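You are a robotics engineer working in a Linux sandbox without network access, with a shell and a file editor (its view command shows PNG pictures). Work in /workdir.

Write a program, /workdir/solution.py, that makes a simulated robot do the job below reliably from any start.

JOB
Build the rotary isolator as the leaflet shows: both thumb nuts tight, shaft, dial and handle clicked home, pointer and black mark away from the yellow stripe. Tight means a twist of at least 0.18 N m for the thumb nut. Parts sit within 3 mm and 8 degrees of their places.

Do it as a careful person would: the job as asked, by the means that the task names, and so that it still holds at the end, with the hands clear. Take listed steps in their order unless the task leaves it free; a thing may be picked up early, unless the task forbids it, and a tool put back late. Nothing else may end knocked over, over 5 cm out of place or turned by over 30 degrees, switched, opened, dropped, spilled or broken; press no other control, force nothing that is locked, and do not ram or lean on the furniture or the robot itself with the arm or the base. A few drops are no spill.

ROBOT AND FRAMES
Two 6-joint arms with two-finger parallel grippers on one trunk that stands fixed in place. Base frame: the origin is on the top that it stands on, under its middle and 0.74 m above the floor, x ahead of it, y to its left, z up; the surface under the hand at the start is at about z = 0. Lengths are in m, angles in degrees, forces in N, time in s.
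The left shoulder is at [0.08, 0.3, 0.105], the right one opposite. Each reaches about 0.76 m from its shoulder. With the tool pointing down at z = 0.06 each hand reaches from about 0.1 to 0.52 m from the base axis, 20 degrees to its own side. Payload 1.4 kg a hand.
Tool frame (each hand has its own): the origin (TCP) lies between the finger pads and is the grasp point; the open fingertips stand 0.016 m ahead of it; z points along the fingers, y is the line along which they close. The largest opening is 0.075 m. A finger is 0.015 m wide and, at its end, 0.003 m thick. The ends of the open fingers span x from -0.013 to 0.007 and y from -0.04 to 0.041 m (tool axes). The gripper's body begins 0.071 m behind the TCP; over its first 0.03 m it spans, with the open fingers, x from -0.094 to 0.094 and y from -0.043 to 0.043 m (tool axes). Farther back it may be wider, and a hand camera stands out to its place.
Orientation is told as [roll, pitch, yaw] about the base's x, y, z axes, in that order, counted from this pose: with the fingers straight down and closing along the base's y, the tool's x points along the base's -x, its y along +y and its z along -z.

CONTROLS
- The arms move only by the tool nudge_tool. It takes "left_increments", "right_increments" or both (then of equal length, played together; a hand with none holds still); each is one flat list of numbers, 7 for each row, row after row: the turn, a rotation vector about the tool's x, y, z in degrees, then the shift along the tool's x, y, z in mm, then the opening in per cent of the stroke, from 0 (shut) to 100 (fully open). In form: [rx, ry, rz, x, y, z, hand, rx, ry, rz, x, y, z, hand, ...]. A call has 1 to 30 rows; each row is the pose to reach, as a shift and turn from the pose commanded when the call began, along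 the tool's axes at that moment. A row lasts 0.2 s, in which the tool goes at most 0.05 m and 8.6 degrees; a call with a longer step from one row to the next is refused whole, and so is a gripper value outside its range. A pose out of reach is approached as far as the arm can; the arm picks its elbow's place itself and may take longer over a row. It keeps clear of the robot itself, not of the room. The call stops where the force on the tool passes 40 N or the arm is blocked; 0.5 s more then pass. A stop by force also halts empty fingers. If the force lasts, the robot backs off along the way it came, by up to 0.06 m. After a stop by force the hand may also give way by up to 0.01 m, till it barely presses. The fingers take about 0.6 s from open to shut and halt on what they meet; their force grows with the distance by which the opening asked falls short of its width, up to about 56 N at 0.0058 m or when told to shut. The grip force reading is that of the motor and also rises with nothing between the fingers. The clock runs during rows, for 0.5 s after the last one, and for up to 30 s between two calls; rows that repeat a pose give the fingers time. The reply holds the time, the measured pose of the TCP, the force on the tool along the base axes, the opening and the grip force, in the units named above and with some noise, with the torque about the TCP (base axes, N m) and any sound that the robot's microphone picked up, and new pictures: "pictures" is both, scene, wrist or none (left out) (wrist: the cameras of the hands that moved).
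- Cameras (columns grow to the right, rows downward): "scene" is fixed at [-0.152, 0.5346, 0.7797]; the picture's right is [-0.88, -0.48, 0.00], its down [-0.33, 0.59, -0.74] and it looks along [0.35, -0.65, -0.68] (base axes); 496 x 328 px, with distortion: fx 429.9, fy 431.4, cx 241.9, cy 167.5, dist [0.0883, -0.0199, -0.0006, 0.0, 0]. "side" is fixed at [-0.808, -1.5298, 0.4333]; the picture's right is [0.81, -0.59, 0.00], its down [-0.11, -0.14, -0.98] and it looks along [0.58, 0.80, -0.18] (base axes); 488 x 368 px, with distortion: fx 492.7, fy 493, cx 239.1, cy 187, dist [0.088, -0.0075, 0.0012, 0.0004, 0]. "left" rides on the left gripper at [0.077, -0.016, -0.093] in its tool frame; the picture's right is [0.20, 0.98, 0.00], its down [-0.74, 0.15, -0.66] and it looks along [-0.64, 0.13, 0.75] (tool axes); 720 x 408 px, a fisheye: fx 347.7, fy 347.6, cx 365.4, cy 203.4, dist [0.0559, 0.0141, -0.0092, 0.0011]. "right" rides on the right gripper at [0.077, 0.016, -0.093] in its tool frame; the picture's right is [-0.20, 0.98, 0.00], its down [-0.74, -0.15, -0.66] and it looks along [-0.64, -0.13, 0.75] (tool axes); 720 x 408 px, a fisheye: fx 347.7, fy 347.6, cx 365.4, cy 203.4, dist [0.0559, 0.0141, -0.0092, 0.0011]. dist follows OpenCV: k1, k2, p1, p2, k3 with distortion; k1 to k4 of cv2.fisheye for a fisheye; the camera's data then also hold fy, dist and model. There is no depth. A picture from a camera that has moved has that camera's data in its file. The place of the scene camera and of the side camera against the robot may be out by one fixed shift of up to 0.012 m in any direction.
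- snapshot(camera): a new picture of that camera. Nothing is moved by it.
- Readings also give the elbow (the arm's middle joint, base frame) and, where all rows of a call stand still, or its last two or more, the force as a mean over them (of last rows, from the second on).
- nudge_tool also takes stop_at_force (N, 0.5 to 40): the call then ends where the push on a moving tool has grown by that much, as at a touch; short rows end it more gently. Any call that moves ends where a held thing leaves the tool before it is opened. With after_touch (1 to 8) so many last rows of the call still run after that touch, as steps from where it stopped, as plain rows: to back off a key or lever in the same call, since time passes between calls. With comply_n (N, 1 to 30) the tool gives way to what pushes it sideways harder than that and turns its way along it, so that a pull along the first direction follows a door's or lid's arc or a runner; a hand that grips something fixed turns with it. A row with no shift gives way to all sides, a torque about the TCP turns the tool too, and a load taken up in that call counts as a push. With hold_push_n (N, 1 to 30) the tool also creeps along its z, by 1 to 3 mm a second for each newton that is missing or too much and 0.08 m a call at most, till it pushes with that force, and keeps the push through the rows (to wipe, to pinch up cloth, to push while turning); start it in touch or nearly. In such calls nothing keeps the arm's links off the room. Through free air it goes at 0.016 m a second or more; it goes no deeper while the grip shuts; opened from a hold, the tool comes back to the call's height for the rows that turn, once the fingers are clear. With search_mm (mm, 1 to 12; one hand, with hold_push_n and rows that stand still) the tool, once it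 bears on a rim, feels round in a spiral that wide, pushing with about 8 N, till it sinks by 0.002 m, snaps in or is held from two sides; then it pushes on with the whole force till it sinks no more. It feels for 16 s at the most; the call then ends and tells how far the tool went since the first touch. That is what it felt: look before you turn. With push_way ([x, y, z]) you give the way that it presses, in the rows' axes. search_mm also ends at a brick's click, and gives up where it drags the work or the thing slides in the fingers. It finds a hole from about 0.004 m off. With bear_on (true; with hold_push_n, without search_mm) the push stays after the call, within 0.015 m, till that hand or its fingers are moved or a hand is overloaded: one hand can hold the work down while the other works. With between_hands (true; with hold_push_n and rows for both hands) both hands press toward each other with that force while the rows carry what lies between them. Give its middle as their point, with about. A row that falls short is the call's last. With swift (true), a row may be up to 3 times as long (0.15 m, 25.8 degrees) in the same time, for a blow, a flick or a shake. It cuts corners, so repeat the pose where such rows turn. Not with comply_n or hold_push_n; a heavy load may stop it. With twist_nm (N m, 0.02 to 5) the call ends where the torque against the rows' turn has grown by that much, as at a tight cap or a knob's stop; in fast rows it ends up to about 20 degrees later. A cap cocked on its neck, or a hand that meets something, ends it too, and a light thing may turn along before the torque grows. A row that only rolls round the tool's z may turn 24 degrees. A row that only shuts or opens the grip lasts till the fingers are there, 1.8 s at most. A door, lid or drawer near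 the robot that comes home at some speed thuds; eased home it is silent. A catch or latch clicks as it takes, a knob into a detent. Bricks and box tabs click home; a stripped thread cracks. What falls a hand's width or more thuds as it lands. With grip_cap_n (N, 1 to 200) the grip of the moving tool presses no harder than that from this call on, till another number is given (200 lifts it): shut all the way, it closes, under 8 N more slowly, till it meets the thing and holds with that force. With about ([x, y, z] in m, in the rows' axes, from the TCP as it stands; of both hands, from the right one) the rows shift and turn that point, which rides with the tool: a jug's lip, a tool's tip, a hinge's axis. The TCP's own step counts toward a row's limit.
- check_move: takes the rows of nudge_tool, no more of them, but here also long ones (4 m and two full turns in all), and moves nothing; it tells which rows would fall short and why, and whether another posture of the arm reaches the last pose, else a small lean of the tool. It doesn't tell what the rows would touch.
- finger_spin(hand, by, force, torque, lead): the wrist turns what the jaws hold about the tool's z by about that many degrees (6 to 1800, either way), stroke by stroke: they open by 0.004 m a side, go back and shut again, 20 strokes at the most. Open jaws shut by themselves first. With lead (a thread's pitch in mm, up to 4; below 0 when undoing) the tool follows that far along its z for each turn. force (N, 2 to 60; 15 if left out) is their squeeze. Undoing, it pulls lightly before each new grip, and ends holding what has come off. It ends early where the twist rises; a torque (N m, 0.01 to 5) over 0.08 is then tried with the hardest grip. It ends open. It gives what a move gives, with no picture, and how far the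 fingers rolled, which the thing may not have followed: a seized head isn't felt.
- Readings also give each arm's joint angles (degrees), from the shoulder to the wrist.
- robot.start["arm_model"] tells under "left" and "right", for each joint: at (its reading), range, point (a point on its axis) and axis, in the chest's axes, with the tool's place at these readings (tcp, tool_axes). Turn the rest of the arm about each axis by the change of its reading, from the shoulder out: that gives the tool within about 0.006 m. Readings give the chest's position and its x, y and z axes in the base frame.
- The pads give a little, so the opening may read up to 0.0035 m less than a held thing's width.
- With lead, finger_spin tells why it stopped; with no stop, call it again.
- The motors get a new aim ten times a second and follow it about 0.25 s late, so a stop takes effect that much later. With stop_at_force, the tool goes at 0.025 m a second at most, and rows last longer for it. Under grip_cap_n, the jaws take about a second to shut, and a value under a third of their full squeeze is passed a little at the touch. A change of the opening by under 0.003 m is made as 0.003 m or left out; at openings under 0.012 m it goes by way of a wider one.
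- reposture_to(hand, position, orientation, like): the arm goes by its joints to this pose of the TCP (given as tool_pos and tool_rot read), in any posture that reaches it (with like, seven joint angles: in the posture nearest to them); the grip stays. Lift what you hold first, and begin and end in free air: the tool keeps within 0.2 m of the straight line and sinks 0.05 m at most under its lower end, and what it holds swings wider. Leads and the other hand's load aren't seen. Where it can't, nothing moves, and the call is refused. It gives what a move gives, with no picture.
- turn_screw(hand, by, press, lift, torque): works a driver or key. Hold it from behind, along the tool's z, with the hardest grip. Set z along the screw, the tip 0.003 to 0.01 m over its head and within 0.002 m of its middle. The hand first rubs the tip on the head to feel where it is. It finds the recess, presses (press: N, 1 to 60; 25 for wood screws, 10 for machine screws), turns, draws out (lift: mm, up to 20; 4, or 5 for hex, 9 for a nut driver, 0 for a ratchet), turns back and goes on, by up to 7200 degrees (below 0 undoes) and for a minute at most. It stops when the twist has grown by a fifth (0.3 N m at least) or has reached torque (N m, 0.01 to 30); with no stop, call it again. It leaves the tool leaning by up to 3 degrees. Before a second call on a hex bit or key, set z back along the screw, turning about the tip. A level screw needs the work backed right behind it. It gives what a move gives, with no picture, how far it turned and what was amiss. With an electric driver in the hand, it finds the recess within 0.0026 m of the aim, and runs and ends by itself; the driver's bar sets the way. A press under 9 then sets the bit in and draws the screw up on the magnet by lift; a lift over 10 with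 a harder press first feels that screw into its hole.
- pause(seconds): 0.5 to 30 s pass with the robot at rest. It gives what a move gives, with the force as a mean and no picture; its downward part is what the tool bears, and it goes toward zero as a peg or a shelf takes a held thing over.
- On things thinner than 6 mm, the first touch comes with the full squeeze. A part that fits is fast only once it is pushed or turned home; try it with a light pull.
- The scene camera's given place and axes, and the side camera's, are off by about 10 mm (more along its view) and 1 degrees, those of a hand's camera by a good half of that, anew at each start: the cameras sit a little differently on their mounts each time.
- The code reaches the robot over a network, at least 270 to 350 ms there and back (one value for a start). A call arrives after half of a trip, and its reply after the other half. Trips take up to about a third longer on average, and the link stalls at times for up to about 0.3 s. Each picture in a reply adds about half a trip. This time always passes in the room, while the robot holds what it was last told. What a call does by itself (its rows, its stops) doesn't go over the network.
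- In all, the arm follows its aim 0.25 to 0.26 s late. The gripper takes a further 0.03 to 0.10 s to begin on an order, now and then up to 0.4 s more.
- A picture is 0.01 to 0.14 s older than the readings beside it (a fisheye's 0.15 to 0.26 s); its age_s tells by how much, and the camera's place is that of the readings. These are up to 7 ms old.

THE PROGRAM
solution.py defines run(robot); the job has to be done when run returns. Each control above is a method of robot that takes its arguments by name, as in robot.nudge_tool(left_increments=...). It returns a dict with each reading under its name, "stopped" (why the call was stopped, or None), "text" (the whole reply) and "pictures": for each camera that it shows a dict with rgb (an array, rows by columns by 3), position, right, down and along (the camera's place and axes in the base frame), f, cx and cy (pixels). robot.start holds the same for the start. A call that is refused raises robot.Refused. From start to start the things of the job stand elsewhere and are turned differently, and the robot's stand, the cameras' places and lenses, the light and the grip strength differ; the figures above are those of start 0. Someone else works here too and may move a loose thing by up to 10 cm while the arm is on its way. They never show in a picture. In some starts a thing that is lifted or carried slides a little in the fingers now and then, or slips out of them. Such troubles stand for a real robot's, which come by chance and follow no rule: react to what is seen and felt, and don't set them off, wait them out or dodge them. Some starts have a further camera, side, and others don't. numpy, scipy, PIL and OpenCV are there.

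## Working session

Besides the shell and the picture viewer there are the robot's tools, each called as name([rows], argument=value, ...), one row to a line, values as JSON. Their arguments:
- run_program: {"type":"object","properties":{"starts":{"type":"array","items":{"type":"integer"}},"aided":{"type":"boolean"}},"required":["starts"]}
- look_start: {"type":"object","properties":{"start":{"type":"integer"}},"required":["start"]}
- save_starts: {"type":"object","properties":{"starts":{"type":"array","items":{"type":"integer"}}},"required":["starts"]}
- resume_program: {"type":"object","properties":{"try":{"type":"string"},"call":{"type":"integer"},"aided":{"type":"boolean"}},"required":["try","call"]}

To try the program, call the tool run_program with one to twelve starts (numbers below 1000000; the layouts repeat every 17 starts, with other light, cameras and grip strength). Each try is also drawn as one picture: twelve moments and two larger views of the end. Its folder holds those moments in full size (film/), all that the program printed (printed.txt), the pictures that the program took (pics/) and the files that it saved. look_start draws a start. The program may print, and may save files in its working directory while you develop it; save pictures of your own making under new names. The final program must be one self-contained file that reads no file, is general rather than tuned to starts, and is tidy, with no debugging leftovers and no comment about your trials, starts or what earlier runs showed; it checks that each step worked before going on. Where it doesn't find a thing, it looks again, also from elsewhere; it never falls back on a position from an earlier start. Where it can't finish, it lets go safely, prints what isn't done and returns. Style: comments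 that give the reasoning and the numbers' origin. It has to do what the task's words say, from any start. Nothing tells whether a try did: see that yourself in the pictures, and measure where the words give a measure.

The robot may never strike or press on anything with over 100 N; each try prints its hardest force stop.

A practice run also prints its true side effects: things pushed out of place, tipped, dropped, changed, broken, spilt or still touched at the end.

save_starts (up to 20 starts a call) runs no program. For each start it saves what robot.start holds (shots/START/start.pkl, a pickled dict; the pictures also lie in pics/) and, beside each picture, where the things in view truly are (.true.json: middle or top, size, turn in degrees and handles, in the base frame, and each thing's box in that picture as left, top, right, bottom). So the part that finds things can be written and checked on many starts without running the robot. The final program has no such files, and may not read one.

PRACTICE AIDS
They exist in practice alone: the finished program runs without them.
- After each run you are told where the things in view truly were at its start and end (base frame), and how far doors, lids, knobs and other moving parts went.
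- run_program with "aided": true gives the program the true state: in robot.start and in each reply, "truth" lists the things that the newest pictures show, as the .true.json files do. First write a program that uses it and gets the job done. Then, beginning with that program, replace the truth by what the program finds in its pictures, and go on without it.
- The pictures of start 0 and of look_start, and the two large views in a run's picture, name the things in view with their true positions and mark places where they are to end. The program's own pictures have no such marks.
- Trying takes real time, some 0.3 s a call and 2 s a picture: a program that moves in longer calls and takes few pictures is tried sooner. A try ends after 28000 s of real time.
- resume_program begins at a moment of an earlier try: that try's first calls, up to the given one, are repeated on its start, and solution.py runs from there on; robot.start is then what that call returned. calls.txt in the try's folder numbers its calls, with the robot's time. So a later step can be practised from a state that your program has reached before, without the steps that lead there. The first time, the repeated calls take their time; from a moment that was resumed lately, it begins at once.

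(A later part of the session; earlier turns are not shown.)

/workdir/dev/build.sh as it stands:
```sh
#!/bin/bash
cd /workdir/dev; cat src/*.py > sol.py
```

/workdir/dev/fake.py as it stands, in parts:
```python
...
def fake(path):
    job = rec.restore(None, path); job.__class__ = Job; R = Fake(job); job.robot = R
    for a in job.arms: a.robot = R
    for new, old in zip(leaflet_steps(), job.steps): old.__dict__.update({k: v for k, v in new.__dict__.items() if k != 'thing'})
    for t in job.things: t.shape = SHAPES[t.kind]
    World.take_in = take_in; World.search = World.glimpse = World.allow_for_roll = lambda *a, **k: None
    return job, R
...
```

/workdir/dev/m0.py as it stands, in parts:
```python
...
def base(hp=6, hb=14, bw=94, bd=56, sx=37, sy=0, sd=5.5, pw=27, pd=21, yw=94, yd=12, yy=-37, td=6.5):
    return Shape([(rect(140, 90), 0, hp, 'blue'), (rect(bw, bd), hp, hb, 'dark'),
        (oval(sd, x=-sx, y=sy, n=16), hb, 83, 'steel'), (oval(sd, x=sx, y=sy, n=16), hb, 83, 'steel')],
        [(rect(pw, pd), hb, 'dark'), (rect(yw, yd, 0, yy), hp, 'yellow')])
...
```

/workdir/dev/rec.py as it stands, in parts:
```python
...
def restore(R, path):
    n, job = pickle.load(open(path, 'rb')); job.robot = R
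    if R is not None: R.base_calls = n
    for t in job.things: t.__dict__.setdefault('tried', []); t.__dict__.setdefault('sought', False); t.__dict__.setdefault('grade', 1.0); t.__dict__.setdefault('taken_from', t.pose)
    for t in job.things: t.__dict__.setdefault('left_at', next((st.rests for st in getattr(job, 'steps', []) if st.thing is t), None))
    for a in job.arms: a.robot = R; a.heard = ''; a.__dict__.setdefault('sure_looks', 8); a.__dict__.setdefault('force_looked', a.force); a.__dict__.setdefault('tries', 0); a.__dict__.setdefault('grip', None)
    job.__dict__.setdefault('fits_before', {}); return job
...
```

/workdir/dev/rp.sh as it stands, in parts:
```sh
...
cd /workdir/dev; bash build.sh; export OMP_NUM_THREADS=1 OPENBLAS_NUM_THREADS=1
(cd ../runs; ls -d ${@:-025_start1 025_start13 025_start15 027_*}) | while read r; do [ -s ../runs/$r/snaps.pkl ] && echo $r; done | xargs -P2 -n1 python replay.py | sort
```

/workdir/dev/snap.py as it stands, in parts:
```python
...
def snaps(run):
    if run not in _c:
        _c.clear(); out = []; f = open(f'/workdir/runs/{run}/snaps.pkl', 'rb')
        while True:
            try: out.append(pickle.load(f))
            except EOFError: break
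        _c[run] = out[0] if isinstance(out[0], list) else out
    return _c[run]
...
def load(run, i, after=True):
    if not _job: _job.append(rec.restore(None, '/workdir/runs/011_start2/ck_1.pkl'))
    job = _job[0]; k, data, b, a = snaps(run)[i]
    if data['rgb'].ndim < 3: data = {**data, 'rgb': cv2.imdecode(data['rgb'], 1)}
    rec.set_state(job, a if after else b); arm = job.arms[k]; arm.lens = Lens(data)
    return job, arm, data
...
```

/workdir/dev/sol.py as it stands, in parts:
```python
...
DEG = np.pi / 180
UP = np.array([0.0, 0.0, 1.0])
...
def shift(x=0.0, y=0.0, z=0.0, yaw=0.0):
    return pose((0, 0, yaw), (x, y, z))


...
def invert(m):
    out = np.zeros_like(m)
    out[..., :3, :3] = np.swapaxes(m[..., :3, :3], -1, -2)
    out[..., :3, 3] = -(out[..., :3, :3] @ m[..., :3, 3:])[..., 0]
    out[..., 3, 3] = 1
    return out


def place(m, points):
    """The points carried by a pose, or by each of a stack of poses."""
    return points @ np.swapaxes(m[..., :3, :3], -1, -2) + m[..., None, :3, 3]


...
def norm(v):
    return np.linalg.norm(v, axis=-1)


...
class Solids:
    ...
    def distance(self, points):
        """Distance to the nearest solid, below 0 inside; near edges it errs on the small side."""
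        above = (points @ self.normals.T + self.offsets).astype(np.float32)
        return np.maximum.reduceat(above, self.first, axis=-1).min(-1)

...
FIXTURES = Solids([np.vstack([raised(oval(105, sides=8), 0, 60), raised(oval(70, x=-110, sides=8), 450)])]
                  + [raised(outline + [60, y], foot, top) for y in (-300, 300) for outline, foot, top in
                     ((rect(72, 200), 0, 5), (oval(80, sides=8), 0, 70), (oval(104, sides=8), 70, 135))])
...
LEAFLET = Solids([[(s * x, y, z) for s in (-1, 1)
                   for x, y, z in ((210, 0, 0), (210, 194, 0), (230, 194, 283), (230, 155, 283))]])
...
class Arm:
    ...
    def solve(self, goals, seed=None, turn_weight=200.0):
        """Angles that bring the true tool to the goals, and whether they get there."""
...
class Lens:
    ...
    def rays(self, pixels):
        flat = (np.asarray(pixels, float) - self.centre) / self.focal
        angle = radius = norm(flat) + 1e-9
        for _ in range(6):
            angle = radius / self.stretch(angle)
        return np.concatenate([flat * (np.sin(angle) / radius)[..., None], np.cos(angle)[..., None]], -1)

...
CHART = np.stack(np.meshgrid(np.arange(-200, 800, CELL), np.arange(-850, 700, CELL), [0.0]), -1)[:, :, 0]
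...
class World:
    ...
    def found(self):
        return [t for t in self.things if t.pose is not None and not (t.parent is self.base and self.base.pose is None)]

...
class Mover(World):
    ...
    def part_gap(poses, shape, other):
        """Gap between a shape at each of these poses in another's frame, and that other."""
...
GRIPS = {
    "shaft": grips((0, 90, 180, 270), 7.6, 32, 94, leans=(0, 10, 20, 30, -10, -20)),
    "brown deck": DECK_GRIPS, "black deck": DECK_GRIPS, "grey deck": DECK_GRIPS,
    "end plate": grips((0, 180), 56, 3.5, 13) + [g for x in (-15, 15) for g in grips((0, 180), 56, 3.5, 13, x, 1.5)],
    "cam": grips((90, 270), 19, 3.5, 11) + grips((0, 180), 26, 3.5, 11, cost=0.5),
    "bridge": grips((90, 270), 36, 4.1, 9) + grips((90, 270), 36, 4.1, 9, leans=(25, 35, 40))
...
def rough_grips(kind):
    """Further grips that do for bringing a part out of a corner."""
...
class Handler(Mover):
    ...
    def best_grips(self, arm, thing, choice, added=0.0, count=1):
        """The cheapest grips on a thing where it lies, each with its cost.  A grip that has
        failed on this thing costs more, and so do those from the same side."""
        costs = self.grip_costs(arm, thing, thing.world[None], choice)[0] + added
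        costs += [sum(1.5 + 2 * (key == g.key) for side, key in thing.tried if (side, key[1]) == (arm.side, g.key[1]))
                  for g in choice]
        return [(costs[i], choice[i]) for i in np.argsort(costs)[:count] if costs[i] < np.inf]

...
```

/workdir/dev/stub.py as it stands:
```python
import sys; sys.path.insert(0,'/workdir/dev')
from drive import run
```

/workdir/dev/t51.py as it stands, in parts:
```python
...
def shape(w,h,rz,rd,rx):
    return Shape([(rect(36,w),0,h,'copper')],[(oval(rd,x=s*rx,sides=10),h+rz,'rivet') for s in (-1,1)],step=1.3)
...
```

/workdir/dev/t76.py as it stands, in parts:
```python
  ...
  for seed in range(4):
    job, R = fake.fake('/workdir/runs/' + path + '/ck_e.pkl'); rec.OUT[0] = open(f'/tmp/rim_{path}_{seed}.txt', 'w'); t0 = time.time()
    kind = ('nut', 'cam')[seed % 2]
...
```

```bash
cd /workdir; sed -n 150,255p dev/src/b_shapes.py; cat dev/src/c_arm.py | sed -n 100,206p
```

```text
    return shift(z=half) @ pose((0, np.pi / 2 + (half - 3.8) / 87.6, 0)) @ shift(yaw=(1 - quarter) * np.pi / 2)


# A dropped nut or cam may come to rest on its rim, here with its top toward +x.
ON_RIM = {"nut": shift(z=12.6) @ pose((0, np.pi / 2, 0)) @ shift(z=-8, yaw=15 * DEG),
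          "cam": shift(z=9.5) @ pose((0, np.pi / 2, 0)) @ shift(z=-5.5)}


def frame_walls(width, depth, wall, y, foot, top, colour):
    return ([(rect(width, wall, 0, y + s * (depth - wall) / 2), foot, top, colour) for s in (-1, 1)]
            + [(rect(wall, depth - 2 * wall, s * (width - wall) / 2, y), foot, top, colour) for s in (-1, 1)])


def deck_shape(colour):
    blocks = [(rect(19, 56, s * 37.5), DECK_FLOOR, DECK_HEIGHT, colour) for s in (-1, 1)]
    holes = [oval(7.1, x=-STUD_X), oval(7.1, x=STUD_X), oval(12)]
    return Shape([(rect(94, 56), 0, DECK_FLOOR, colour)] + blocks
                 + frame_walls(40, 13.5, 1.5, SLOT_Y, DECK_FLOOR, DECK_FLOOR + RIM, colour),
                 [(holes[0], DECK_HEIGHT, None), (holes[1], DECK_HEIGHT, None), (holes[2], DECK_FLOOR, None)]
                 + [(rect(7, 9, s * 24.5, SLOT_Y), DECK_FLOOR, "copper") for s in (-1, 1)],
                 holes_below=[(h, 0) for h in holes])


def plate_shape():
    holes = [oval(6.9, x=-STUD_X), oval(6.9, x=STUD_X), oval(11.8)]
    ribs = [(rect(44, 4, 0, s * 26), 5, 13, "white") for s in (-1, 1)]
    return Shape([(rect(94, 56), 0, 5, "white")] + ribs + frame_walls(30, 30, 2.5, 0, 5, 9.7, "white"),
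                 [(h, 5, None) for h in holes], holes_below=[(h, 0) for h in holes])


SHAPES = {
    "base": Shape([(rect(140, 90), 0, 6, "blue"), (rect(94, 56), 6, BLOCK_TOP, "black")]
                  + [(oval(5.4, x=s * STUD_X), BLOCK_TOP, STUD_TOP, "steel") for s in (-1, 1)],
                  [(rect(26.8, 20.8), BLOCK_TOP, "black"), (rect(95, 10, 0, -37.2), 6, "yellow")], step=3),
    "shaft": Shape([(rect(26, 20), 0, 6, "white"), (rect(7.6, 7.6), 6, 93.6, "steel")], step=2),
    "brown deck": deck_shape("brown"),
    "black deck": deck_shape("black"),
    "grey deck": deck_shape("grey"),
    "cam": Shape([(oval(19, 26, sides=28), 0, 11, "white")],
                 [(rect(8.4, 8.4), 11, None)] + [(rect(4, 5, 0, s * 9.4), 11, "red") for s in (-1, 1)],
                 step=1.3, holes_below=[(rect(8.4, 8.4), 0)]),
    # A bridge's rounded edges make it look half a millimetre narrower than it is.
    "bridge": Shape([(rect(36, BRIDGE_SIDE - 0.5), 0, BRIDGE_SIDE, "copper")],
                    [(oval(6, x=s * 13.4, sides=10), BRIDGE_SIDE + 0.9, "rivet") for s in (-1, 1)], step=1.3),
    "end plate": plate_shape(),
    "nut": Shape([(oval(26, sides=12), 3, 13, "black"), (oval(12, sides=12), 0, 3, "brass")],
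                 [(oval(6.5), 13, None)], step=1.3),
    "dial": Shape([(rect(56, 56), 15.5, 24, "orange"), (rect(24, 24), 0, 15.5, "orange")],
                  [(oval(12), 24, None), (rect(8, 8, 0, 24), 24, "ink")], step=2),
    "handle": Shape([(oval(38, sides=32), 0, 12, "red"),
                     (np.array([[-6, -19], [6, -19], [6, 11.5], [0, 19.5], [-6, 11.5]]), 12, 29, "red")],
                    [(np.array([[-3.8, 4], [3.8, 4], [0, 18]]), 29, "white")], step=1.5),
}
# The faces of a fallen shaft's foot may lie in such deep shade that their white doesn't show.
FALLEN_SHAFT = Shape([(rect(26, 20), 0, 6, "any"), (rect(7.6, 7.6), 6, 93.6, "steel")], step=2)

# The gripper in the tool's frame, from the robot's description and pictures of the hand.  A
# finger is a wedge that widens to -x and thickens outward; its y counts from its pad.
TIP_Z = 16.0
STROKE = 75.0
FINGER_SECTIONS = [raised(np.array([[back, pad], [front, pad], [front, outer], [back, outer]]), z)
                   for z, back, front, pad, outer in ((TIP_Z + 0.5, -7, 5.5, 0, 3), (-11, -30.5, 6, 0, 8),
                                                      (-35, -53, 6.3, 1, 18), (-50, -74, 6.5, 1.5, 24),
                                                      (-58, -94, 6.5, 1.5, 25), (-71, -94, 6.5, 1.5, 25))]
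FINGER = Solids([np.vstack(pair) for pair in zip(FINGER_SECTIONS, FINGER_SECTIONS[1:])])
HAND_BODY = Solids([raised(rect(102, 86, -43), -101, -71),          # rails
                    raised(rect(80, 76, -43), -200, -101),          # motor
                    raised(rect(80, 40, 35), -135, -105),           # the camera's bracket
                    raised(rect(36, 68, 84), -122, -84)])           # the camera, of either hand


def wire(solids, step):
    """Points on the edges of four-sided solids."""
    pairs = [(i, (i + 1) % 4 + 4 * (i // 4)) for i in range(8)] + [(i, i + 4) for i in range(4)]
    return np.vstack([solids.corners] + [along(c[i], c[j], step) for c in solids.corner_sets
                                         for i, j in pairs if norm(c[i] - c[j]) > step])


FINGER_POINTS, BODY_POINTS = np.unique(wire(FINGER, 11), axis=0), wire(HAND_BODY, 30)
# The robot's own fixtures: the camera pole at the origin, and each arm's plate and column.
FIXTURES = Solids([np.vstack([raised(oval(105, sides=8), 0, 60), raised(oval(70, x=-110, sides=8), 450)])]
                  + [raised(outline + [60, y], foot, top) for y in (-300, 300) for outline, foot, top in
                     ((rect(72, 200), 0, 5), (oval(80, sides=8), 0, 70), (oval(104, sides=8), 70, 135))])
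# The leaflet is an A-frame 420 wide, 194 deep and 263 high; its top lies 160 behind its front edge.
# It is charted by its foot, so its top, which a hand passes closest, gets 20 mm more all round.
LEAFLET = Solids([[(s * x, y, z) for s in (-1, 1)
                   for x, y, z in ((210, 0, 0), (210, 194, 0), (230, 194, 283), (230, 155, 283))]])


def hand_points(opening):
    finger = FINGER_POINTS + [0, opening / 2, 0]
    return np.vstack([finger, finger * [1, -1, 1], BODY_POINTS])


def hand_distance(points, opening):
    """Distance of points (tool frame) from the gripper."""
    folded = points.copy()
    folded[..., 1] = np.abs(points[..., 1]) - opening / 2
    return np.minimum(FINGER.distance(folded), HAND_BODY.distance(points))


def fingers_hide(eye, points, opening, grow):
    """Whether a finger stands between the eye and each point (tool frame)."""
    root = [0, opening / 2, 0]
    return np.any([FINGER.hides(eye * side - root, points * side - root, grow)
                   for side in ([1, 1, 1], [1, -1, 1])], axis=0)
        return q, norm(miss)

    def solve(self, goals, seed=None, turn_weight=200.0):
        """Angles that bring the true tool to the goals, and whether they get there."""
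        goals = invert(self.foot) @ goals @ invert(self.rest)
        if seed is None:
            wrist = place(goals, np.array([[-43.0, 0, -150]]))[..., 0, :] - self.shoulder
            q = np.broadcast_to(self.home, goals.shape[:-2] + (6,)).copy()
            bearing, mirror = np.arctan2(wrist[..., 1], wrist[..., 0]), np.sign(self.axes[0, 2])
            q[..., 0] = mirror * bearing
            q[..., 5] = mirror * wrap(bearing - np.arctan2(-goals[..., 0, 1], goals[..., 1, 1]))
            q = self.descend_on(goals, q, 8)[0]
        else:
            q = np.broadcast_to(seed, goals.shape[:-2] + (6,))
        for rounds in (6, 3):
            off = self.true_joints(q) - q
            q, miss = self.descend_on(goals, np.clip(q, self.low, self.high) + off, rounds,
                                      self.low + off, self.high + off, turn_weight)
            q = q - off
        return q, miss < 0.5

    def approach(self, goals, seed=None):
        """The same, but with a joint at its limit the tool may lean by up to 4 degrees."""
        q, reached = self.solve(goals, seed)
        return (q, reached) if reached.all() else self.solve(goals, q, turn_weight=7.0)

    @property
    def tool(self):
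        return self.tool_at(self.q)

    @property
    def bears(self):
        """Whether the tool rests on something; in free air the force reads up to 3 N."""
        return self.force[2] > 5

    # ---- calls

    def note(self, reply):
        """Take over the readings of a reply."""
        def get(name):
            return np.array(reply[f"{self.side}_{name}"], float)

        turn = Rotation.from_euler("xyz", get("tool_rot"), degrees=True).as_matrix()
        self.read = frame(turn @ FINGERS_DOWN, get("tool_pos") * 1000)
        # The pose is told more finely than the angles, so these are refined to match it.
        self.q = self.descend_on(self.read, get("joint angles")[JOINTS] * DEG, 4)[0]
        self.aim = self.read
        self.opening, self.force = float(get("width")) * 1000, get("contact_force")
        self.reply = reply
        self.heard += " ".join(line for line in reply.get("text", "").splitlines() if "heard" in line)

    def rows(self, poses):
        steps = untwist(invert(self.aim) @ poses)
        for last, turn in zip(steps[:, 3:], steps[1:, 3:]):
            if norm(turn - last) > np.pi:       # go on past half a turn rather than flip over
                turn *= 1 - 2 * np.pi / norm(turn)
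        return np.c_[steps[:, 3:] / DEG, steps[:, :3], np.full(len(steps), self.command)]

    def play(self, path, still=0, picture=False, pressing=False, opening=None, at_row=None, **options):
        """Run through the postures, a row each, then stand for `still` rows.  The fingers go to
        the `opening`, if any, `at_row` or else at the end.  Returns whether all rows ran.  Rows count
        from the pose last commanded, which is taken to be the one measured: that works off
        friction and sag.  Only while `pressing` do the two differ."""
        poses, before = self.chain(np.vstack([path] + [path[-1:]] * still))[0], self.q
        commands = np.full(len(poses), self.command)
        if opening is not None:
            commands[len(path) if at_row is None else at_row:] = min(100.0, 100 * opening / STROKE)
        while len(poses):
            # Rotation vectors stretch as they grow; a new call begins before a step gets too long.
            rows = self.rows(poses[:30])
            far = norm(np.diff(rows[:, :3], axis=0, prepend=0)) > (25 if options.get("swift") else 8.5)
            count = max(1, far.argmax()) if far.any() else len(far)
            rows[:count, 6], self.command = commands[:count], commands[count - 1]
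            now, poses, commands = poses[:count], poses[count:], commands[count:]
            arguments = {f"{self.side}_increments": rows[:count].round(3).ravel().tolist(), **options}
            if picture and not len(poses):
                arguments["pictures"] = "wrist"
            self.note(self.robot.nudge_tool(**arguments))
            if self.reply["stopped"]:
                return False
            if pressing or len(poses):
                self.aim = now[-1]
        moved = np.abs(self.q - before) > 0.04 * DEG
        last = path[-1] - (path[-2] if len(path) > 1 else before)
        wound_up = (self.slack + path[-1] - before).clip(-STICTION, STICTION)
        self.slack = np.where(moved, np.sign(last) * STICTION, wound_up)
        return True

    def eased(self, q):
        """What to ask for so that the joints, with their friction, stop at q."""
        way = q - self.q
        return q + (np.abs(way) > 0.04 * DEG) * (np.sign(way) * STICTION - self.slack)

    def between(self, a, b, pace=1.0):
        """Postures from a (left out) to b, evenly spaced and no more than a row apart."""
        fine = self.chain(np.linspace(a, b, 9))[0]
        steps = untwist(invert(fine[:-1]) @ fine[1:])
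        rows = 8 * max(norm(steps[:, :3]).max() / ROW_MM, norm(steps[:, 3:]).max() / ROW_TURN) / pace
        return np.linspace(a, b, int(rows) + 2)[1:]

    def line(self, goal, step):
        """Postures on the straight way of the true tool to the goal, or None if out of reach."""
        tool = self.tool
        way = untwist(invert(tool) @ goal)
        count = int(max(norm(way[:3]) / step, norm(way[3:]) / ROW_TURN)) + 1
        path, reached = self.approach(tool @ twist(np.linspace(0 * way, way, count + 1)[1:]), self.q)
        return path if reached.all() else None
```

```bash
cd /workdir; cp dev/stub.py solution.py; echo '{}' > dev/cfg.json; bash dev/build.sh
```

```text
(no output)
```

run_program(starts=[133])

```text
start 133: the program ran to its end; ended at 1387 s after 657 calls; force stops 0; side effects: none; picture: runs/052_start133/film.png
truly, at the start (base frame, m): contact deck middle [0.122, 0.148, 0.008], turned -103.0 degrees; contact bridge middle [0.3, -0.46, 0.005], turned -68.0 degrees; switch cam middle [0.169, -0.543, 0.006], turned -92.0 degrees; contact deck middle [0.264, 0.05, 0.008], turned 44.0 degrees; contact bridge middle [0.184, -0.181, 0.005], turned 85.0 degrees; switch cam middle [0.156, -0.11, 0.006], turned -178.0 degrees; contact deck middle [0.418, 0.167, 0.008], turned 17.0 degrees; contact bridge middle [0.337, -0.548, 0.005], turned 0.0 degrees; switch cam middle [0.111, -0.432, 0.006], turned -8.0 degrees; end plate middle [0.41, -0.111, 0.007], turned -104.0 degrees; square shaft middle [0.202, -0.059, 0.047], turned -79.0 degrees; thumb nut middle [0.35, -0.399, 0.007], turned 68.0 degrees; thumb nut middle [0.281, -0.602, 0.007], turned -55.0 degrees; dial plate middle [0.304, -0.285, 0.012], turned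 91.0 degrees; switch handle middle [0.408, -0.221, 0.015], turned 121.0 degrees; isolator base middle [0.295, -0.15, 0.042], turned -90.0 degrees
truly, at the end (base frame, m): contact deck middle [0.296, -0.149, 0.024], turned -91.0 degrees; contact bridge middle [0.276, -0.148, 0.041], turned -91.0 degrees; switch cam middle [0.296, -0.149, 0.057], turned -91.0 degrees; contact deck middle [0.296, -0.149, 0.04], turned -91.0 degrees; contact bridge middle [0.276, -0.148, 0.025], turned 89.0 degrees; switch cam middle [0.296, -0.149, 0.025], turned 89.0 degrees; contact deck middle [0.296, -0.149, 0.056], turned -91.0 degrees; contact bridge middle [0.275, -0.149, 0.057], turned 89.0 degrees; switch cam middle [0.296, -0.149, 0.041], turned 89.0 degrees; end plate middle [0.296, -0.149, 0.07], turned -91.0 degrees; square shaft middle [0.296, -0.149, 0.057], turned -91.0 degrees; thumb nut middle [0.296, -0.111, 0.076], turned -148.0 degrees; thumb nut middle [0.295, -0.187, 0.076], turned 83.0 degrees; dial plate middle [0.296, -0.149, 0.083], turned -90.0 degrees; switch handle middle [0.296, -0.149, 0.109], turned -91.0 degrees; isolator base middle [0.296, -0.149, 0.042], turned -91.0 degrees
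brown deck: the brown deck is no longer where it was seen
done 15 cpu 84 wall 2313 MB 314
```

```bash
cd /workdir; cp dev/final_051.py solution.py; cd dev; export OMP_NUM_THREADS=1; cat > t79.py <<'E'
import sys, rec, fake
from sol import *
np.set_printoptions(precision=2, suppress=True, linewidth=170)
import snap
run='052_start133'
for ck in ('e','12'):
    job = rec.restore(None, f'/workdir/runs/{run}/ck_{ck}.pkl')
    d = job.fences[:, :2] @ [321, -642] + job.fences[:, 2]
    print(ck, np.c_[job.fences, d][np.argsort(-d)[:4]])
im = (job.table*200 + job.viewed*55).astype(np.uint8)
im = cv2.cvtColor(im, cv2.COLOR_GRAY2RGB)
inside = (CHART[..., :2] @ job.fences[:, :2].T + job.fences[:, 2]).max(2)
im[np.abs(inside) < 2] = (255,0,0)
cv2.circle(im, (int((321+200)/3), int((-642+850)/3)), 4, (0,0,255), -1)
cv2.imwrite('/workdir/v/a.png', cv2.resize(im[::-1, :, ::-1], None, fx=2, fy=2, interpolation=0))
S = snap.snaps(run)
for i,(k,data,b,a) in enumerate(S):
    job, arm, data = snap.load(run, i)
    cam = arm.tool @ arm.mount
    if k == 0 and cam[1,3] < -430: print(i, cam[:3,3].round(), end='; ')
E
python t79.py
```

```text
e [[   0.05   -1.   -690.66  -32.55]
 [   0.01   -1.   -682.24  -35.84]
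 [  -0.     -1.   -682.    -40.  ]
 [   0.09   -1.   -710.52  -42.1 ]]Traceback (most recent call last):
  File "/workdir/dev/t79.py", line 7, in <module>
    job = rec.restore(None, f'/workdir/runs/{run}/ck_{ck}.pkl')
  File "/workdir/dev/rec.py", line 38, in restore
    for t in job.things: t.__dict__.setdefault('left_at', next((st.rests for st in getattr(job, 'steps', []) if st.thing is t), None))
                                                          ~~~~^^^^^^^^^^^^^^^^^^^^^^^^^^^^^^^^^^^^^^^^^^^^^^^^^^^^^^^^^^^^^^^^^^^^^^^
  File "/workdir/dev/rec.py", line 38, in <genexpr>
    for t in job.things: t.__dict__.setdefault('left_at', next((st.rests for st in getattr(job, 'steps', []) if st.thing is t), None))
                                                                ^^^^^^^^
AttributeError: 'Step' object has no attribute 'rests'
```

View /workdir/v/a.png

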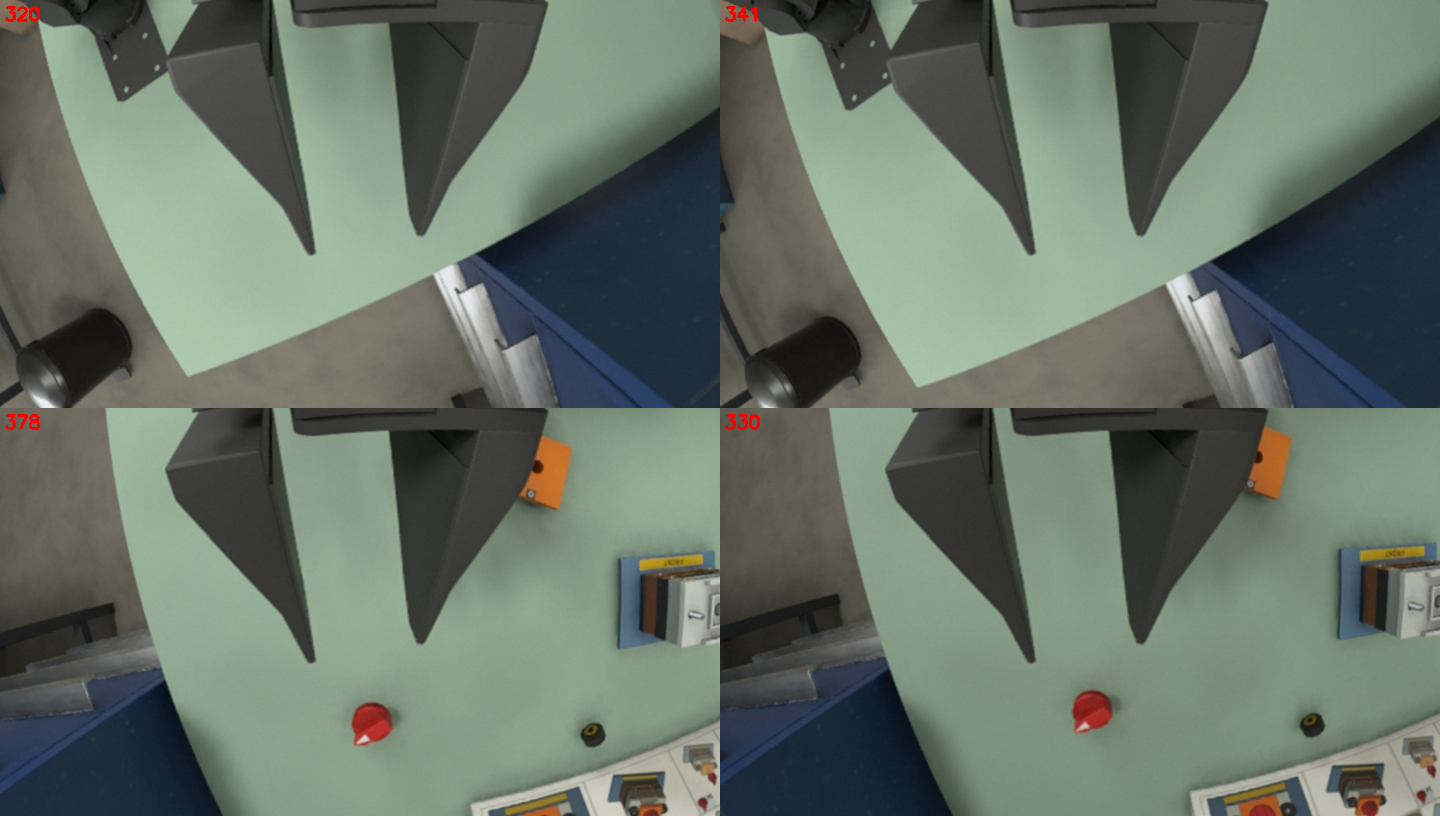

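```bash
cd /workdir/dev; export OMP_NUM_THREADS=1; sed -i "s/next((st.rests for st in/next((getattr(st, 'rests', None) for st in/" rec.py; python t79.py; cat > t80.py <<'E'
import snap
from sol import *
np.set_printoptions(precision=1, suppress=True, linewidth=170)
run='049_start123'
def ray(i, u, v):
    job, arm, data = snap.load(run, i); cam = arm.tool @ arm.mount
    p = np.array([[719 - u, 407 - v]], float)
    return cam[:3,3], cam[:3,:3] @ arm.lens.rays(p)[0]
L=[]
for i, pts in ((320, [(472,256),(560,322),(680,406)]), (378, [(165,272),(80,318),(2,360)])):
    for u,v in pts:
        o,d = ray(i,u,v); print(i, o, np.arctan2(d[1],d[0])/DEG, 'at z=0:', o - d*o[2]/d[2] if d[2]<0 else None); L.append((o[:2], d[:2]/norm(d[:2])))
for a in L[:3]:
    for b in L[3:]:
        t = np.linalg.solve(np.c_[a[1], -b[1]], b[0]-a[0]); print(a[0]+t[0]*a[1], end=' ')
print()
for i, pts in ((320, [(190,376),(430,274),(560,212),(700,120)]), (378, [(108,20),(165,272),(220,400)])):
    for u,v in pts:
        o,d = ray(i,u,v); print(i, 'edge', o - d*o[2]/d[2])
E
python t80.py
```

```text
e [[   0.05   -1.   -690.66  -32.55]
 [   0.01   -1.   -682.24  -35.84]
 [  -0.     -1.   -682.    -40.  ]
 [   0.09   -1.   -710.52  -42.1 ]]
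12 [[   0.05   -1.   -690.04  -32.81]
 [   0.06   -1.   -692.55  -33.44]
 [   0.01   -1.   -682.24  -35.84]
 [  -0.     -1.   -682.    -40.  ]]
6 [ 100. -577.  264.]; 48 [ 242. -536.  328.]; 57 [  97. -504.  268.]; 65 [ 221. -469.  141.]; 66 [ 224. -471.  121.]; 67 [ 226. -471.  132.]; 86 [  97. -525.  137.]; 87 [  95. -526.  123.]; 88 [  94. -525.  130.]; 93 [ 349. -442.  127.]; 94 [ 354. -446.  106.]; 95 [ 353. -444.  114.]; 139 [ 287. -462.   88.]; 140 [ 286. -473.   73.]; 141 [ 286. -468.   80.]; 320 [ 210.9 -560.8  301.8] -64.57863246706292 at z=0: [ 267.1 -679.     0. ]
320 [ 210.9 -560.8  301.8] -63.55894068910359 at z=0: [ 326.5 -793.2    0. ]
320 [ 210.9 -560.8  301.8] -61.9299231003234 at z=0: [  476.7 -1059.1     0. ]
378 [ 198.8 -425.5  303.5] -72.91026697513921 at z=0: [ 277.1 -679.9    0. ]
378 [ 198.8 -425.5  303.5] -74.46730303024223 at z=0: [ 318.4 -855.7    0. ]
378 [ 198.8 -425.5  303.5] -75.60063328854268 at z=0: [  388.7 -1165.      0. ]
[ 294.5 -736.8] [ 272.4 -690.2] [ 260.2 -664.6] [ 288.3 -716.4] [ 268.8 -677.2] [ 257.8 -655.1] [ 280.7 -691.6] [ 264.3 -660.8] [ 254.6 -642.8] 
320 edge [ -49.6 -672.9    0. ]
320 edge [ 225.  -675.7    0. ]
320 edge [ 365.2 -683.8    0. ]
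320 edge [ 598.6 -683.1    0. ]
378 edge [  -5.4 -673.4    0. ]
378 edge [ 277.1 -679.9    0. ]
378 edge [ 450.1 -680.6    0. ]
```

View /workdir/v/a.png

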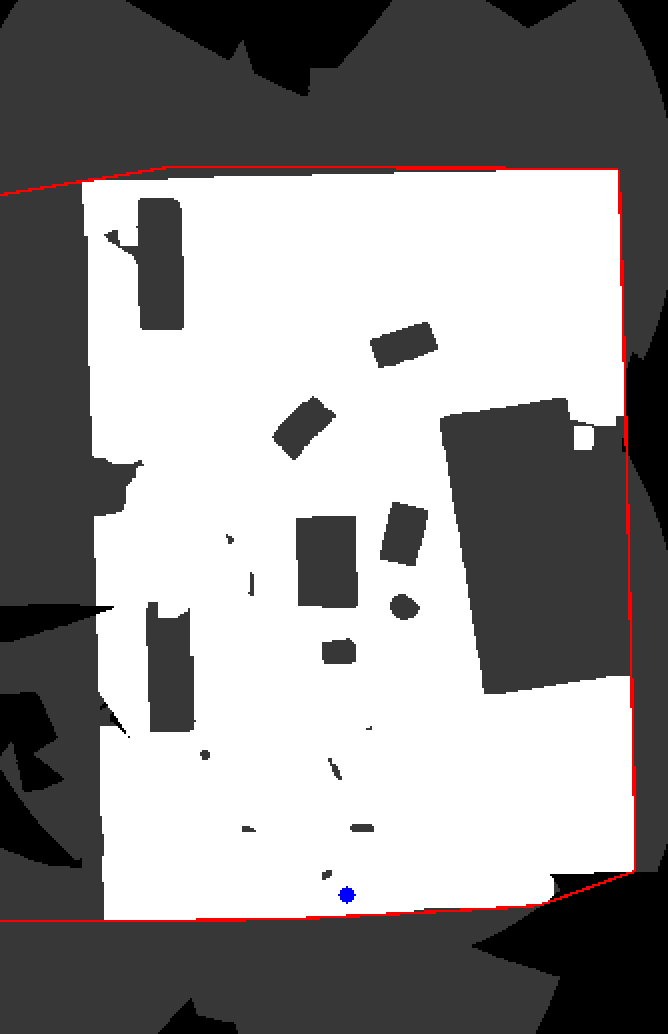

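```bash
cd /workdir/dev; cat t76.py; ls ../runs/*/ck_e.pkl | sed 's#../runs/##; s#/ck_e.pkl##' | awk -F'_start' '{l=$2%17; a[l]=$0} END {for (k in a) printf "%s:%s ", k, a[k]}'; echo; grep -l "no longer where" ../runs/*/printed.txt | wc -l; ls ../runs/*/printed.txt | wc -l; cat rec.py
```

```text
"""nut or cam on its rim, offline planning"""
import sys, time, rec, fake
from sol import *
for path in sys.argv[1:]:
  for seed in range(4):
    job, R = fake.fake('/workdir/runs/' + path + '/ck_e.pkl'); rec.OUT[0] = open(f'/tmp/rim_{path}_{seed}.txt', 'w'); t0 = time.time()
    kind = ('nut', 'cam')[seed % 2]
    rng = np.random.default_rng(seed); thing = next(t for t in job.things if t.kind == kind)
    for _ in range(100):
        at = rng.choice(job.free_places(thing)) @ ON_RIM[kind]
        if norm(at[:3, 3] - job.base.middle) < 250: break
    job.put_on_table(thing, at, 1, 1); step = next(s for s in job.steps if s.kind == kind)
    def up():
        for _ in range(3):
            if thing.toppled: job.move_over(thing, job.fitter, job.wanted_grips(step))
    try: job.persist(kind, up); r = 'ok' if not thing.toppled else 'STILL'
    except Trouble as e: r = str(e)
    rec.OUT[0].close()
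    print(path, kind, at[:2, 3].round(), r, R.calls, f'{time.time() - t0:.0f}s', [l[:50].strip()[9:] for l in open(f'/tmp/rim_{path}_{seed}.txt') if l.startswith(('move', 'TROUBLE'))][:4], flush=True)
0:048_start102 1:048_start120 2:048_start121 3:048_start122 4:049_start123 5:050_start124 6:050_start125 7:043_start75 8:043_start76 9:048_start111 10:048_start112 11:043_start79 12:043_start80 13:048_start115 14:052_start133 15:048_start117 16:047_start101 
33
151
import cv2, pickle, time, numpy as np, sol
class Rec:
    """records every call"""
    def __init__(s, r): s.r = r; s.start = r.start; s.Refused = r.Refused; s.base_calls = 0; s.log = [('start', {}, r.start)]
    def __getattr__(s, n):
        def f(**kw):
            t = time.time(); o = getattr(s.r, n)(**kw); s.log.append((n, kw, {**o, 'pictures': None, 'wall': (t, time.time())}))
            h = [l for l in o['text'].split('\n') if l.startswith(('heard', 'stopped'))]
            if h: say('CALL', s.base_calls + len(s.log) - 1, o.get('clock'), ' | '.join(h)[:140])
            return o
        return f
    def save(s): pickle.dump(s.log, open('log.pkl', 'wb'))
OUT = [None]
def say(*a):
    if OUT[0] is None: OUT[0] = open('dev.txt', 'w')
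    print(*a, file=OUT[0], flush=True)
def brief(t): return ' | '.join(l for l in t.split('\n') if not l.startswith(('left_', 'right_', 'chest', 'clock', 'right joints', 'left joints')))
def log(self, what, side, fit, *a, **k):
    f = lambda v: brief(v) if isinstance(v, str) else np.round(v, 2) if not isinstance(v, (bool, tuple, type(None))) else v
    if fit is None: say(what, side or '', *[f(v) for v in a]); return
    say(f'  {what:14s} {side[0]} m={fit.merit:.2f} e={fit.edge_merit:.2f} b={fit.body_merit:.2f} k={fit.mark_merit:.2f}',
        (f'n={len(fit.sight.edges)} r={np.linalg.norm(fit.view[:3,3]):.0f}' if fit.merit else ''), *[f(v) for v in a], *[f(v) for v in k.values()])
sol.World.log = log
import os, sys, traceback
np.set_printoptions(linewidth=200, suppress=True, precision=2)
def checkpoint(job, name):
    R = job.robot; job.robot = None
    for a in job.arms: a.robot = None
    fits, job.fits, job.fits_before = job.fits, {}, {}
    n = getattr(R, 'base_calls', 0) + len(R.log) - 1
    g, job.glimpses = job.glimpses, []; pickle.dump((n, job), open(f'ck_{name}.pkl', 'wb')); job.glimpses = g; say('CHECKPOINT', name, n)
    job.robot, job.fits = R, fits
    for a in job.arms: a.robot = R
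def restore(R, path):
    n, job = pickle.load(open(path, 'rb')); job.robot = R
    if R is not None: R.base_calls = n
    for t in job.things: t.__dict__.setdefault('tried', []); t.__dict__.setdefault('sought', False); t.__dict__.setdefault('grade', 1.0); t.__dict__.setdefault('taken_from', t.pose)
    for t in job.things: t.__dict__.setdefault('left_at', next((getattr(st, 'rests', None) for st in getattr(job, 'steps', []) if st.thing is t), None))
    for a in job.arms: a.robot = R; a.heard = ''; a.__dict__.setdefault('sure_looks', 8); a.__dict__.setdefault('force_looked', a.force); a.__dict__.setdefault('tries', 0); a.__dict__.setdefault('grip', None)
    job.__dict__.setdefault('fits_before', {}); return job
# ---- state snapshots at each picture
SNAPS = []
ARM_KEYS = 'q errors rest mount opening width q_looked finger_fits'.split()
def state(job):
    ref = lambda p: None if p is None else ('arm', job.arms.index(p)) if p in job.arms else ('thing', job.things.index(p))
    return dict(things=[(t.pose, ref(t.parent), t.seen, t.misses) for t in job.things], cov=job.belief.covariance.astype(np.float64), leaflet=job.leaflet,
                arms=[({k: getattr(a, k) for k in ARM_KEYS}, ref(a.held)) for a in job.arms])
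def set_state(job, s):
    deref = lambda r: None if r is None else (job.arms if r[0] == 'arm' else job.things)[r[1]]
    for t, (p, r, seen, misses) in zip(job.things, s['things']): t.pose, t.parent, t.seen, t.misses, t.shape = p, deref(r), seen, misses, sol.SHAPES[t.kind]
    for a, (d, h) in zip(job.arms, s['arms']): a.__dict__.update(d); a.held = deref(h)
    job.belief.covariance, job.leaflet = s['cov'].copy(), s['leaflet']
def record_snaps():
    take_in = sol.World.take_in
    def f(self, arm, data):
        before = state(self); say(f'PIC {len(SNAPS)} call {self.robot.base_calls + len(self.robot.log) - 1}'); out = take_in(self, arm, data)
        d = dict(data); d['rgb'] = cv2.imencode('.png', data['rgb'])[1]
        with open('snaps.pkl', 'ab') as f: pickle.dump((self.arms.index(arm), d, before, state(self)), f)
        SNAPS.append(0); return out
    sol.World.take_in = f
```

```bash
cd /workdir/dev; export OMP_NUM_THREADS=1 OPENBLAS_NUM_THREADS=1; cat > t81.py <<'E'
"""Monte Carlo: a part is moved; is there a grip?"""
import sys, time, pickle, rec, fake
from sol import *
RUNS = '048_start102 048_start120 048_start121 048_start122 049_start123 050_start124 050_start125 043_start75 043_start76 048_start111 048_start112 043_start79 043_start80 048_start115 052_start133 048_start117 047_start101'.split()
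def setup(path):
    job, R = fake.fake('/workdir/runs/' + path + '/ck_e.pkl'); rec.OUT[0] = open('/dev/null', 'w')
    order = []
    for s in job.steps:
        c = [t for t in job.found() if t.kind == s.kind and t not in order]
        if c: order.append(min(c, key=lambda t: norm(t.middle - job.base.middle)))
    return job, R, order
def gaps(job, thing, at):
    ring = place(at, thing.shape.ring)
    g = {'fence': -(ring[:, :2] @ job.fences[:, :2].T + job.fences[:, 2]).max(), 'fix': FIXTURES.distance(ring + UP).min(), 'back': ring[:, 0].min() + 45,
         'leaf': LEAFLET.distance(place(invert(job.leaflet), ring + UP)).min() if job.leaflet is not None else 99}
    g['part'] = min([job.part_gap((invert(o.world) @ at)[None], thing.shape, o.shape)[0] for o in job.found() if o is not thing])
    return g
if __name__ == '__main__':
  out = []; n = 0
  for path in RUNS[int(sys.argv[1])::2]:
    job, R, order = setup(path); rng = np.random.default_rng(1); poses = [t.pose for t in order]
    for k, thing in enumerate(order):
        for _ in range(int(sys.argv[2])):
            for _ in range(50):
                a, d = rng.uniform(0, 7), rng.uniform(40, 100)
                at = shift(d * np.cos(a), d * np.sin(a)) @ poses[k] @ shift(yaw=rng.uniform(-1, 1)); g = gaps(job, thing, at)
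                if min(g.values()) > 8: break
            thing.pose = at; n += 1
            ok = any(job.best_grips(arm, thing, ch()) for ch in (lambda: GRIPS[thing.kind], lambda: rough_grips(thing.kind)) for arm in sorted(job.arms, key=lambda a: norm(a.shoulder - thing.middle)))
            if not ok:
                out.append((path, k, at)); print(path, thing.kind, at[:2, 3].round(), round(min(norm(a.shoulder[:2] - at[:2, 3]) for a in job.arms)), {k: round(v) for k, v in g.items() if v < (29 if k == 'part' else 70)}, flush=True)
        thing.pose = None
  print(len(out), 'of', n); pickle.dump(out, open(f'/tmp/hard{sys.argv[1]}.pkl', 'wb'))
E
time (for i in 0 1; do timeout 560 python t81.py $i 8 > /tmp/mc$i.txt 2>&1 & done; wait); cat /tmp/mc0.txt /tmp/mc1.txt | cut -c1-120 | head -120
```

```text
048_start121 nut [ 175. -643.] 362 {'fence': 14}
048_start112 handle [ 139. -312.] 79 {'fix': 14}
043_start80 nut [ 655. -188.] 605 {'leaf': 31}
043_start80 nut [ 660. -191.] 610 {'leaf': 37}
052_start133 cam [ 125. -333.] 73 {'fix': 12}
052_start133 nut [ 317. -645.] 431 {'fence': 9}
6 of 1080
048_start120 shaft [ 142. -248.] 97 {'fix': 23}
048_start120 shaft [ 148. -268.] 94 {'fix': 31}
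048_start122 black deck [523.  56.] 524 {'leaf': 20}
048_start122 nut [ 338. -725.] 508 {'fence': 10}
048_start115 nut [ 348. -704.] 496 {'fence': 15}
5 of 960
real	1m21.233s
user	2m30.400s
sys	0m0.108s
```

```bash
cd /workdir/runs; for f in $(grep -l "slipped out" */printed.txt); do d=${f%/*}; echo "$d | $(grep -h 'slipped out' $f | sed 's/:.*//' | tr '\n' ',') | $(grep -hE '^(done|STOP|Stopped|The isolator)' $f | cut -c1-50 | tr '\n' ' ')"; done; echo; for b in 043 044 045 046 047 048 049 050; do echo -n "$b: "; grep -hoE '^done [0-9]+' ${b}_*/printed.txt | cut -d' ' -f2 | tr '\n' ' '; echo; done
```

```text
048_start102 | black deck, | done 15 cpu 157 wall 2871 MB 328 

043: 4 15 15 15 15 3 4 15 3 15 15 0 
044: 0 
045: 2 
046: 0 
047: 1 1 1 0 1 1 
048: 15 15 15 15 15 15 15 15 15 1 15 
049: 12 
050: 0 0 
```

```bash
cd /workdir/runs; for f in 051_*/printed.txt 048_*/printed.txt; do d=${f%/*}; echo "$d | $(grep -vE '^(done|The isol)' $f | uniq -c | sed -E 's/^ +//; s/^1 //; s/^[a-z ]+: the //' | cut -c1-60 | tr '\n' ';')"; done | cut -c1-330; ls 048_start102; grep -n -B12 -A6 "slipped" 048_start102/dev.txt | cut -c1-160 | head -60
```

```text
051_start126 | 3 bridge: the right arm finds no free way;
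051_start127 | fingers don't get down round the black deck;right arm was stopped: stopped in row 6 (right hand): the he;nut is no longer where it was seen;fingers don't get down round the dial;
051_start128 | 
051_start129 | 3 shaft: the shaft does not click home;2 dial: the dial does not click home;
051_start130 | 3 bridge: the bridge does not go into its slot;bridge can't be taken from this side;right arm finds no free way;
051_start132 | right arm was stopped: stopped in row 7 (right hand): the he;
051_start133 | nut is no longer where it was seen;15 nut: no hand can get at the nut;Stopped, because 16 tries at the nut failed. Not done: nut, ;
051_start134 | 3 cam: the cam can't be taken from this side;
051_start135 | brown deck is no longer where it was seen;right arm is at the end of its reach;3 brown deck: the brown deck can't be made out in the finger;
051_start136 | 
051_start137 | right arm was stopped: stopped in row 8 (right hand): the he;4 black deck: the black deck can't be taken from this side;3 grey deck: the grey deck can't be made out in the fingers;fingers don't get down round the cam;
051_start138 | fingers don't get down round the grey deck;2 grey deck: the base can't be made out;right arm was stopped: stopped in row 9 (right hand): the he;
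048_start100 | 3 shaft: the shaft does not click home;3 cam: the cam can't be taken from this side;
048_start102 | 2 brown deck: the brown deck can't be taken from this side;brown deck is no longer where it was seen;black deck slipped out of the fingers;base can't be made out;right arm was stopped: stopped in row 6 (right hand): the he;grey deck can't be made out in the fingers;grey deck sticks on its way down;
048_start106 | fingers don't get down round the bridge;
048_start107 | 3 shaft: the shaft does not click home;shaft is no longer where it was seen;fingers don't get down round the end plate;
048_start111 | 
048_start112 | shaft does not go on;right arm is at the end of its reach;2 bridge: the bridge can't be made out in the fingers;bridge is no longer where it was seen;
048_start115 | shaft does not click home;right arm was stopped: stopped in row 11 (right hand): the h;bridge is no longer where it was seen;2 end plate: the end plate can't be made out in the fingers;
048_start117 | fingers don't get down round the black deck;3 cam: the cam can't be taken from this side;right arm falls short of its aim;handle does not click home;
048_start120 | 4 black deck: the black deck can't be taken from this side;3 end plate: the end plate can't be made out in the fingers;
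048_start121 | 3 brown deck: the brown deck can't be made out in the finger;brown deck does not go on;brown deck is not in its seat;brown deck is no longer where it was seen;base is nowhere to be seen;9 brown deck: the brown deck is nowhere to be seen;STOP 16 tries at the brown deck failed;
048_start122 | shaft does not go on;bridge is no longer where it was seen;
calls.txt
ck_1.pkl
ck_10.pkl
ck_11.pkl
ck_12.pkl
ck_13.pkl
ck_14.pkl
ck_15.pkl
ck_2.pkl
ck_3.pkl
ck_4.pkl
ck_5.pkl
ck_6.pkl
ck_7.pkl
ck_8.pkl
ck_9.pkl
ck_e.pkl
dev.txt
film
film.png
log.pkl
pics
printed.txt
snaps.pkl
solution.py
757-settle  1.06 [ 0.83 -0.3   0.49  0.18 -0.13 -0.57]
758-PIC 58 call 204
759-  black deck     r m=0.70 e=0.57 b=0.97 k=0.60 n=250 r=112 1.13 0.65
760-settle  2.59 [-1.45  0.8  -5.88  0.11 -0.18  0.  ]
761-settle  0.81 [ 0.52 -0.58  0.21  0.05 -0.09  0.2 ]
762-settle  2.56 [-2.09 -0.95  1.25  0.03 -0.08  0.1 ]
763-settle  2.5 [ 2.26  1.01  0.78 -0.18  0.41 -0.  ]
764-shut  55.5 55.9
765-PIC 59 call 210
766-slides  [0.54 0.58 0.7 ]
767-  black deck     r m=0.73 e=0.53 b=0.95 k=0.89 n=226 r=112 5.32 0.58
768-  grey deck      r m=0.65 e=0.71 b=0.72 k=0.43 n=311 r=205 5.4 0.71
769:TROUBLE  the black deck slipped out of the fingers
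770-STEP  black deck 1
771-CALL 211 485.3 stopped in row 1 (right hand): the held thing left the tool; the commanded pose is now the measured one
772-check  every row is in reach
773-check  every row is in reach
774-PIC 60 call 215
775-  grey deck      l m=0.69 e=0.72 b=0.78 k=0.50 n=377 r=376 1.41 0.84
```

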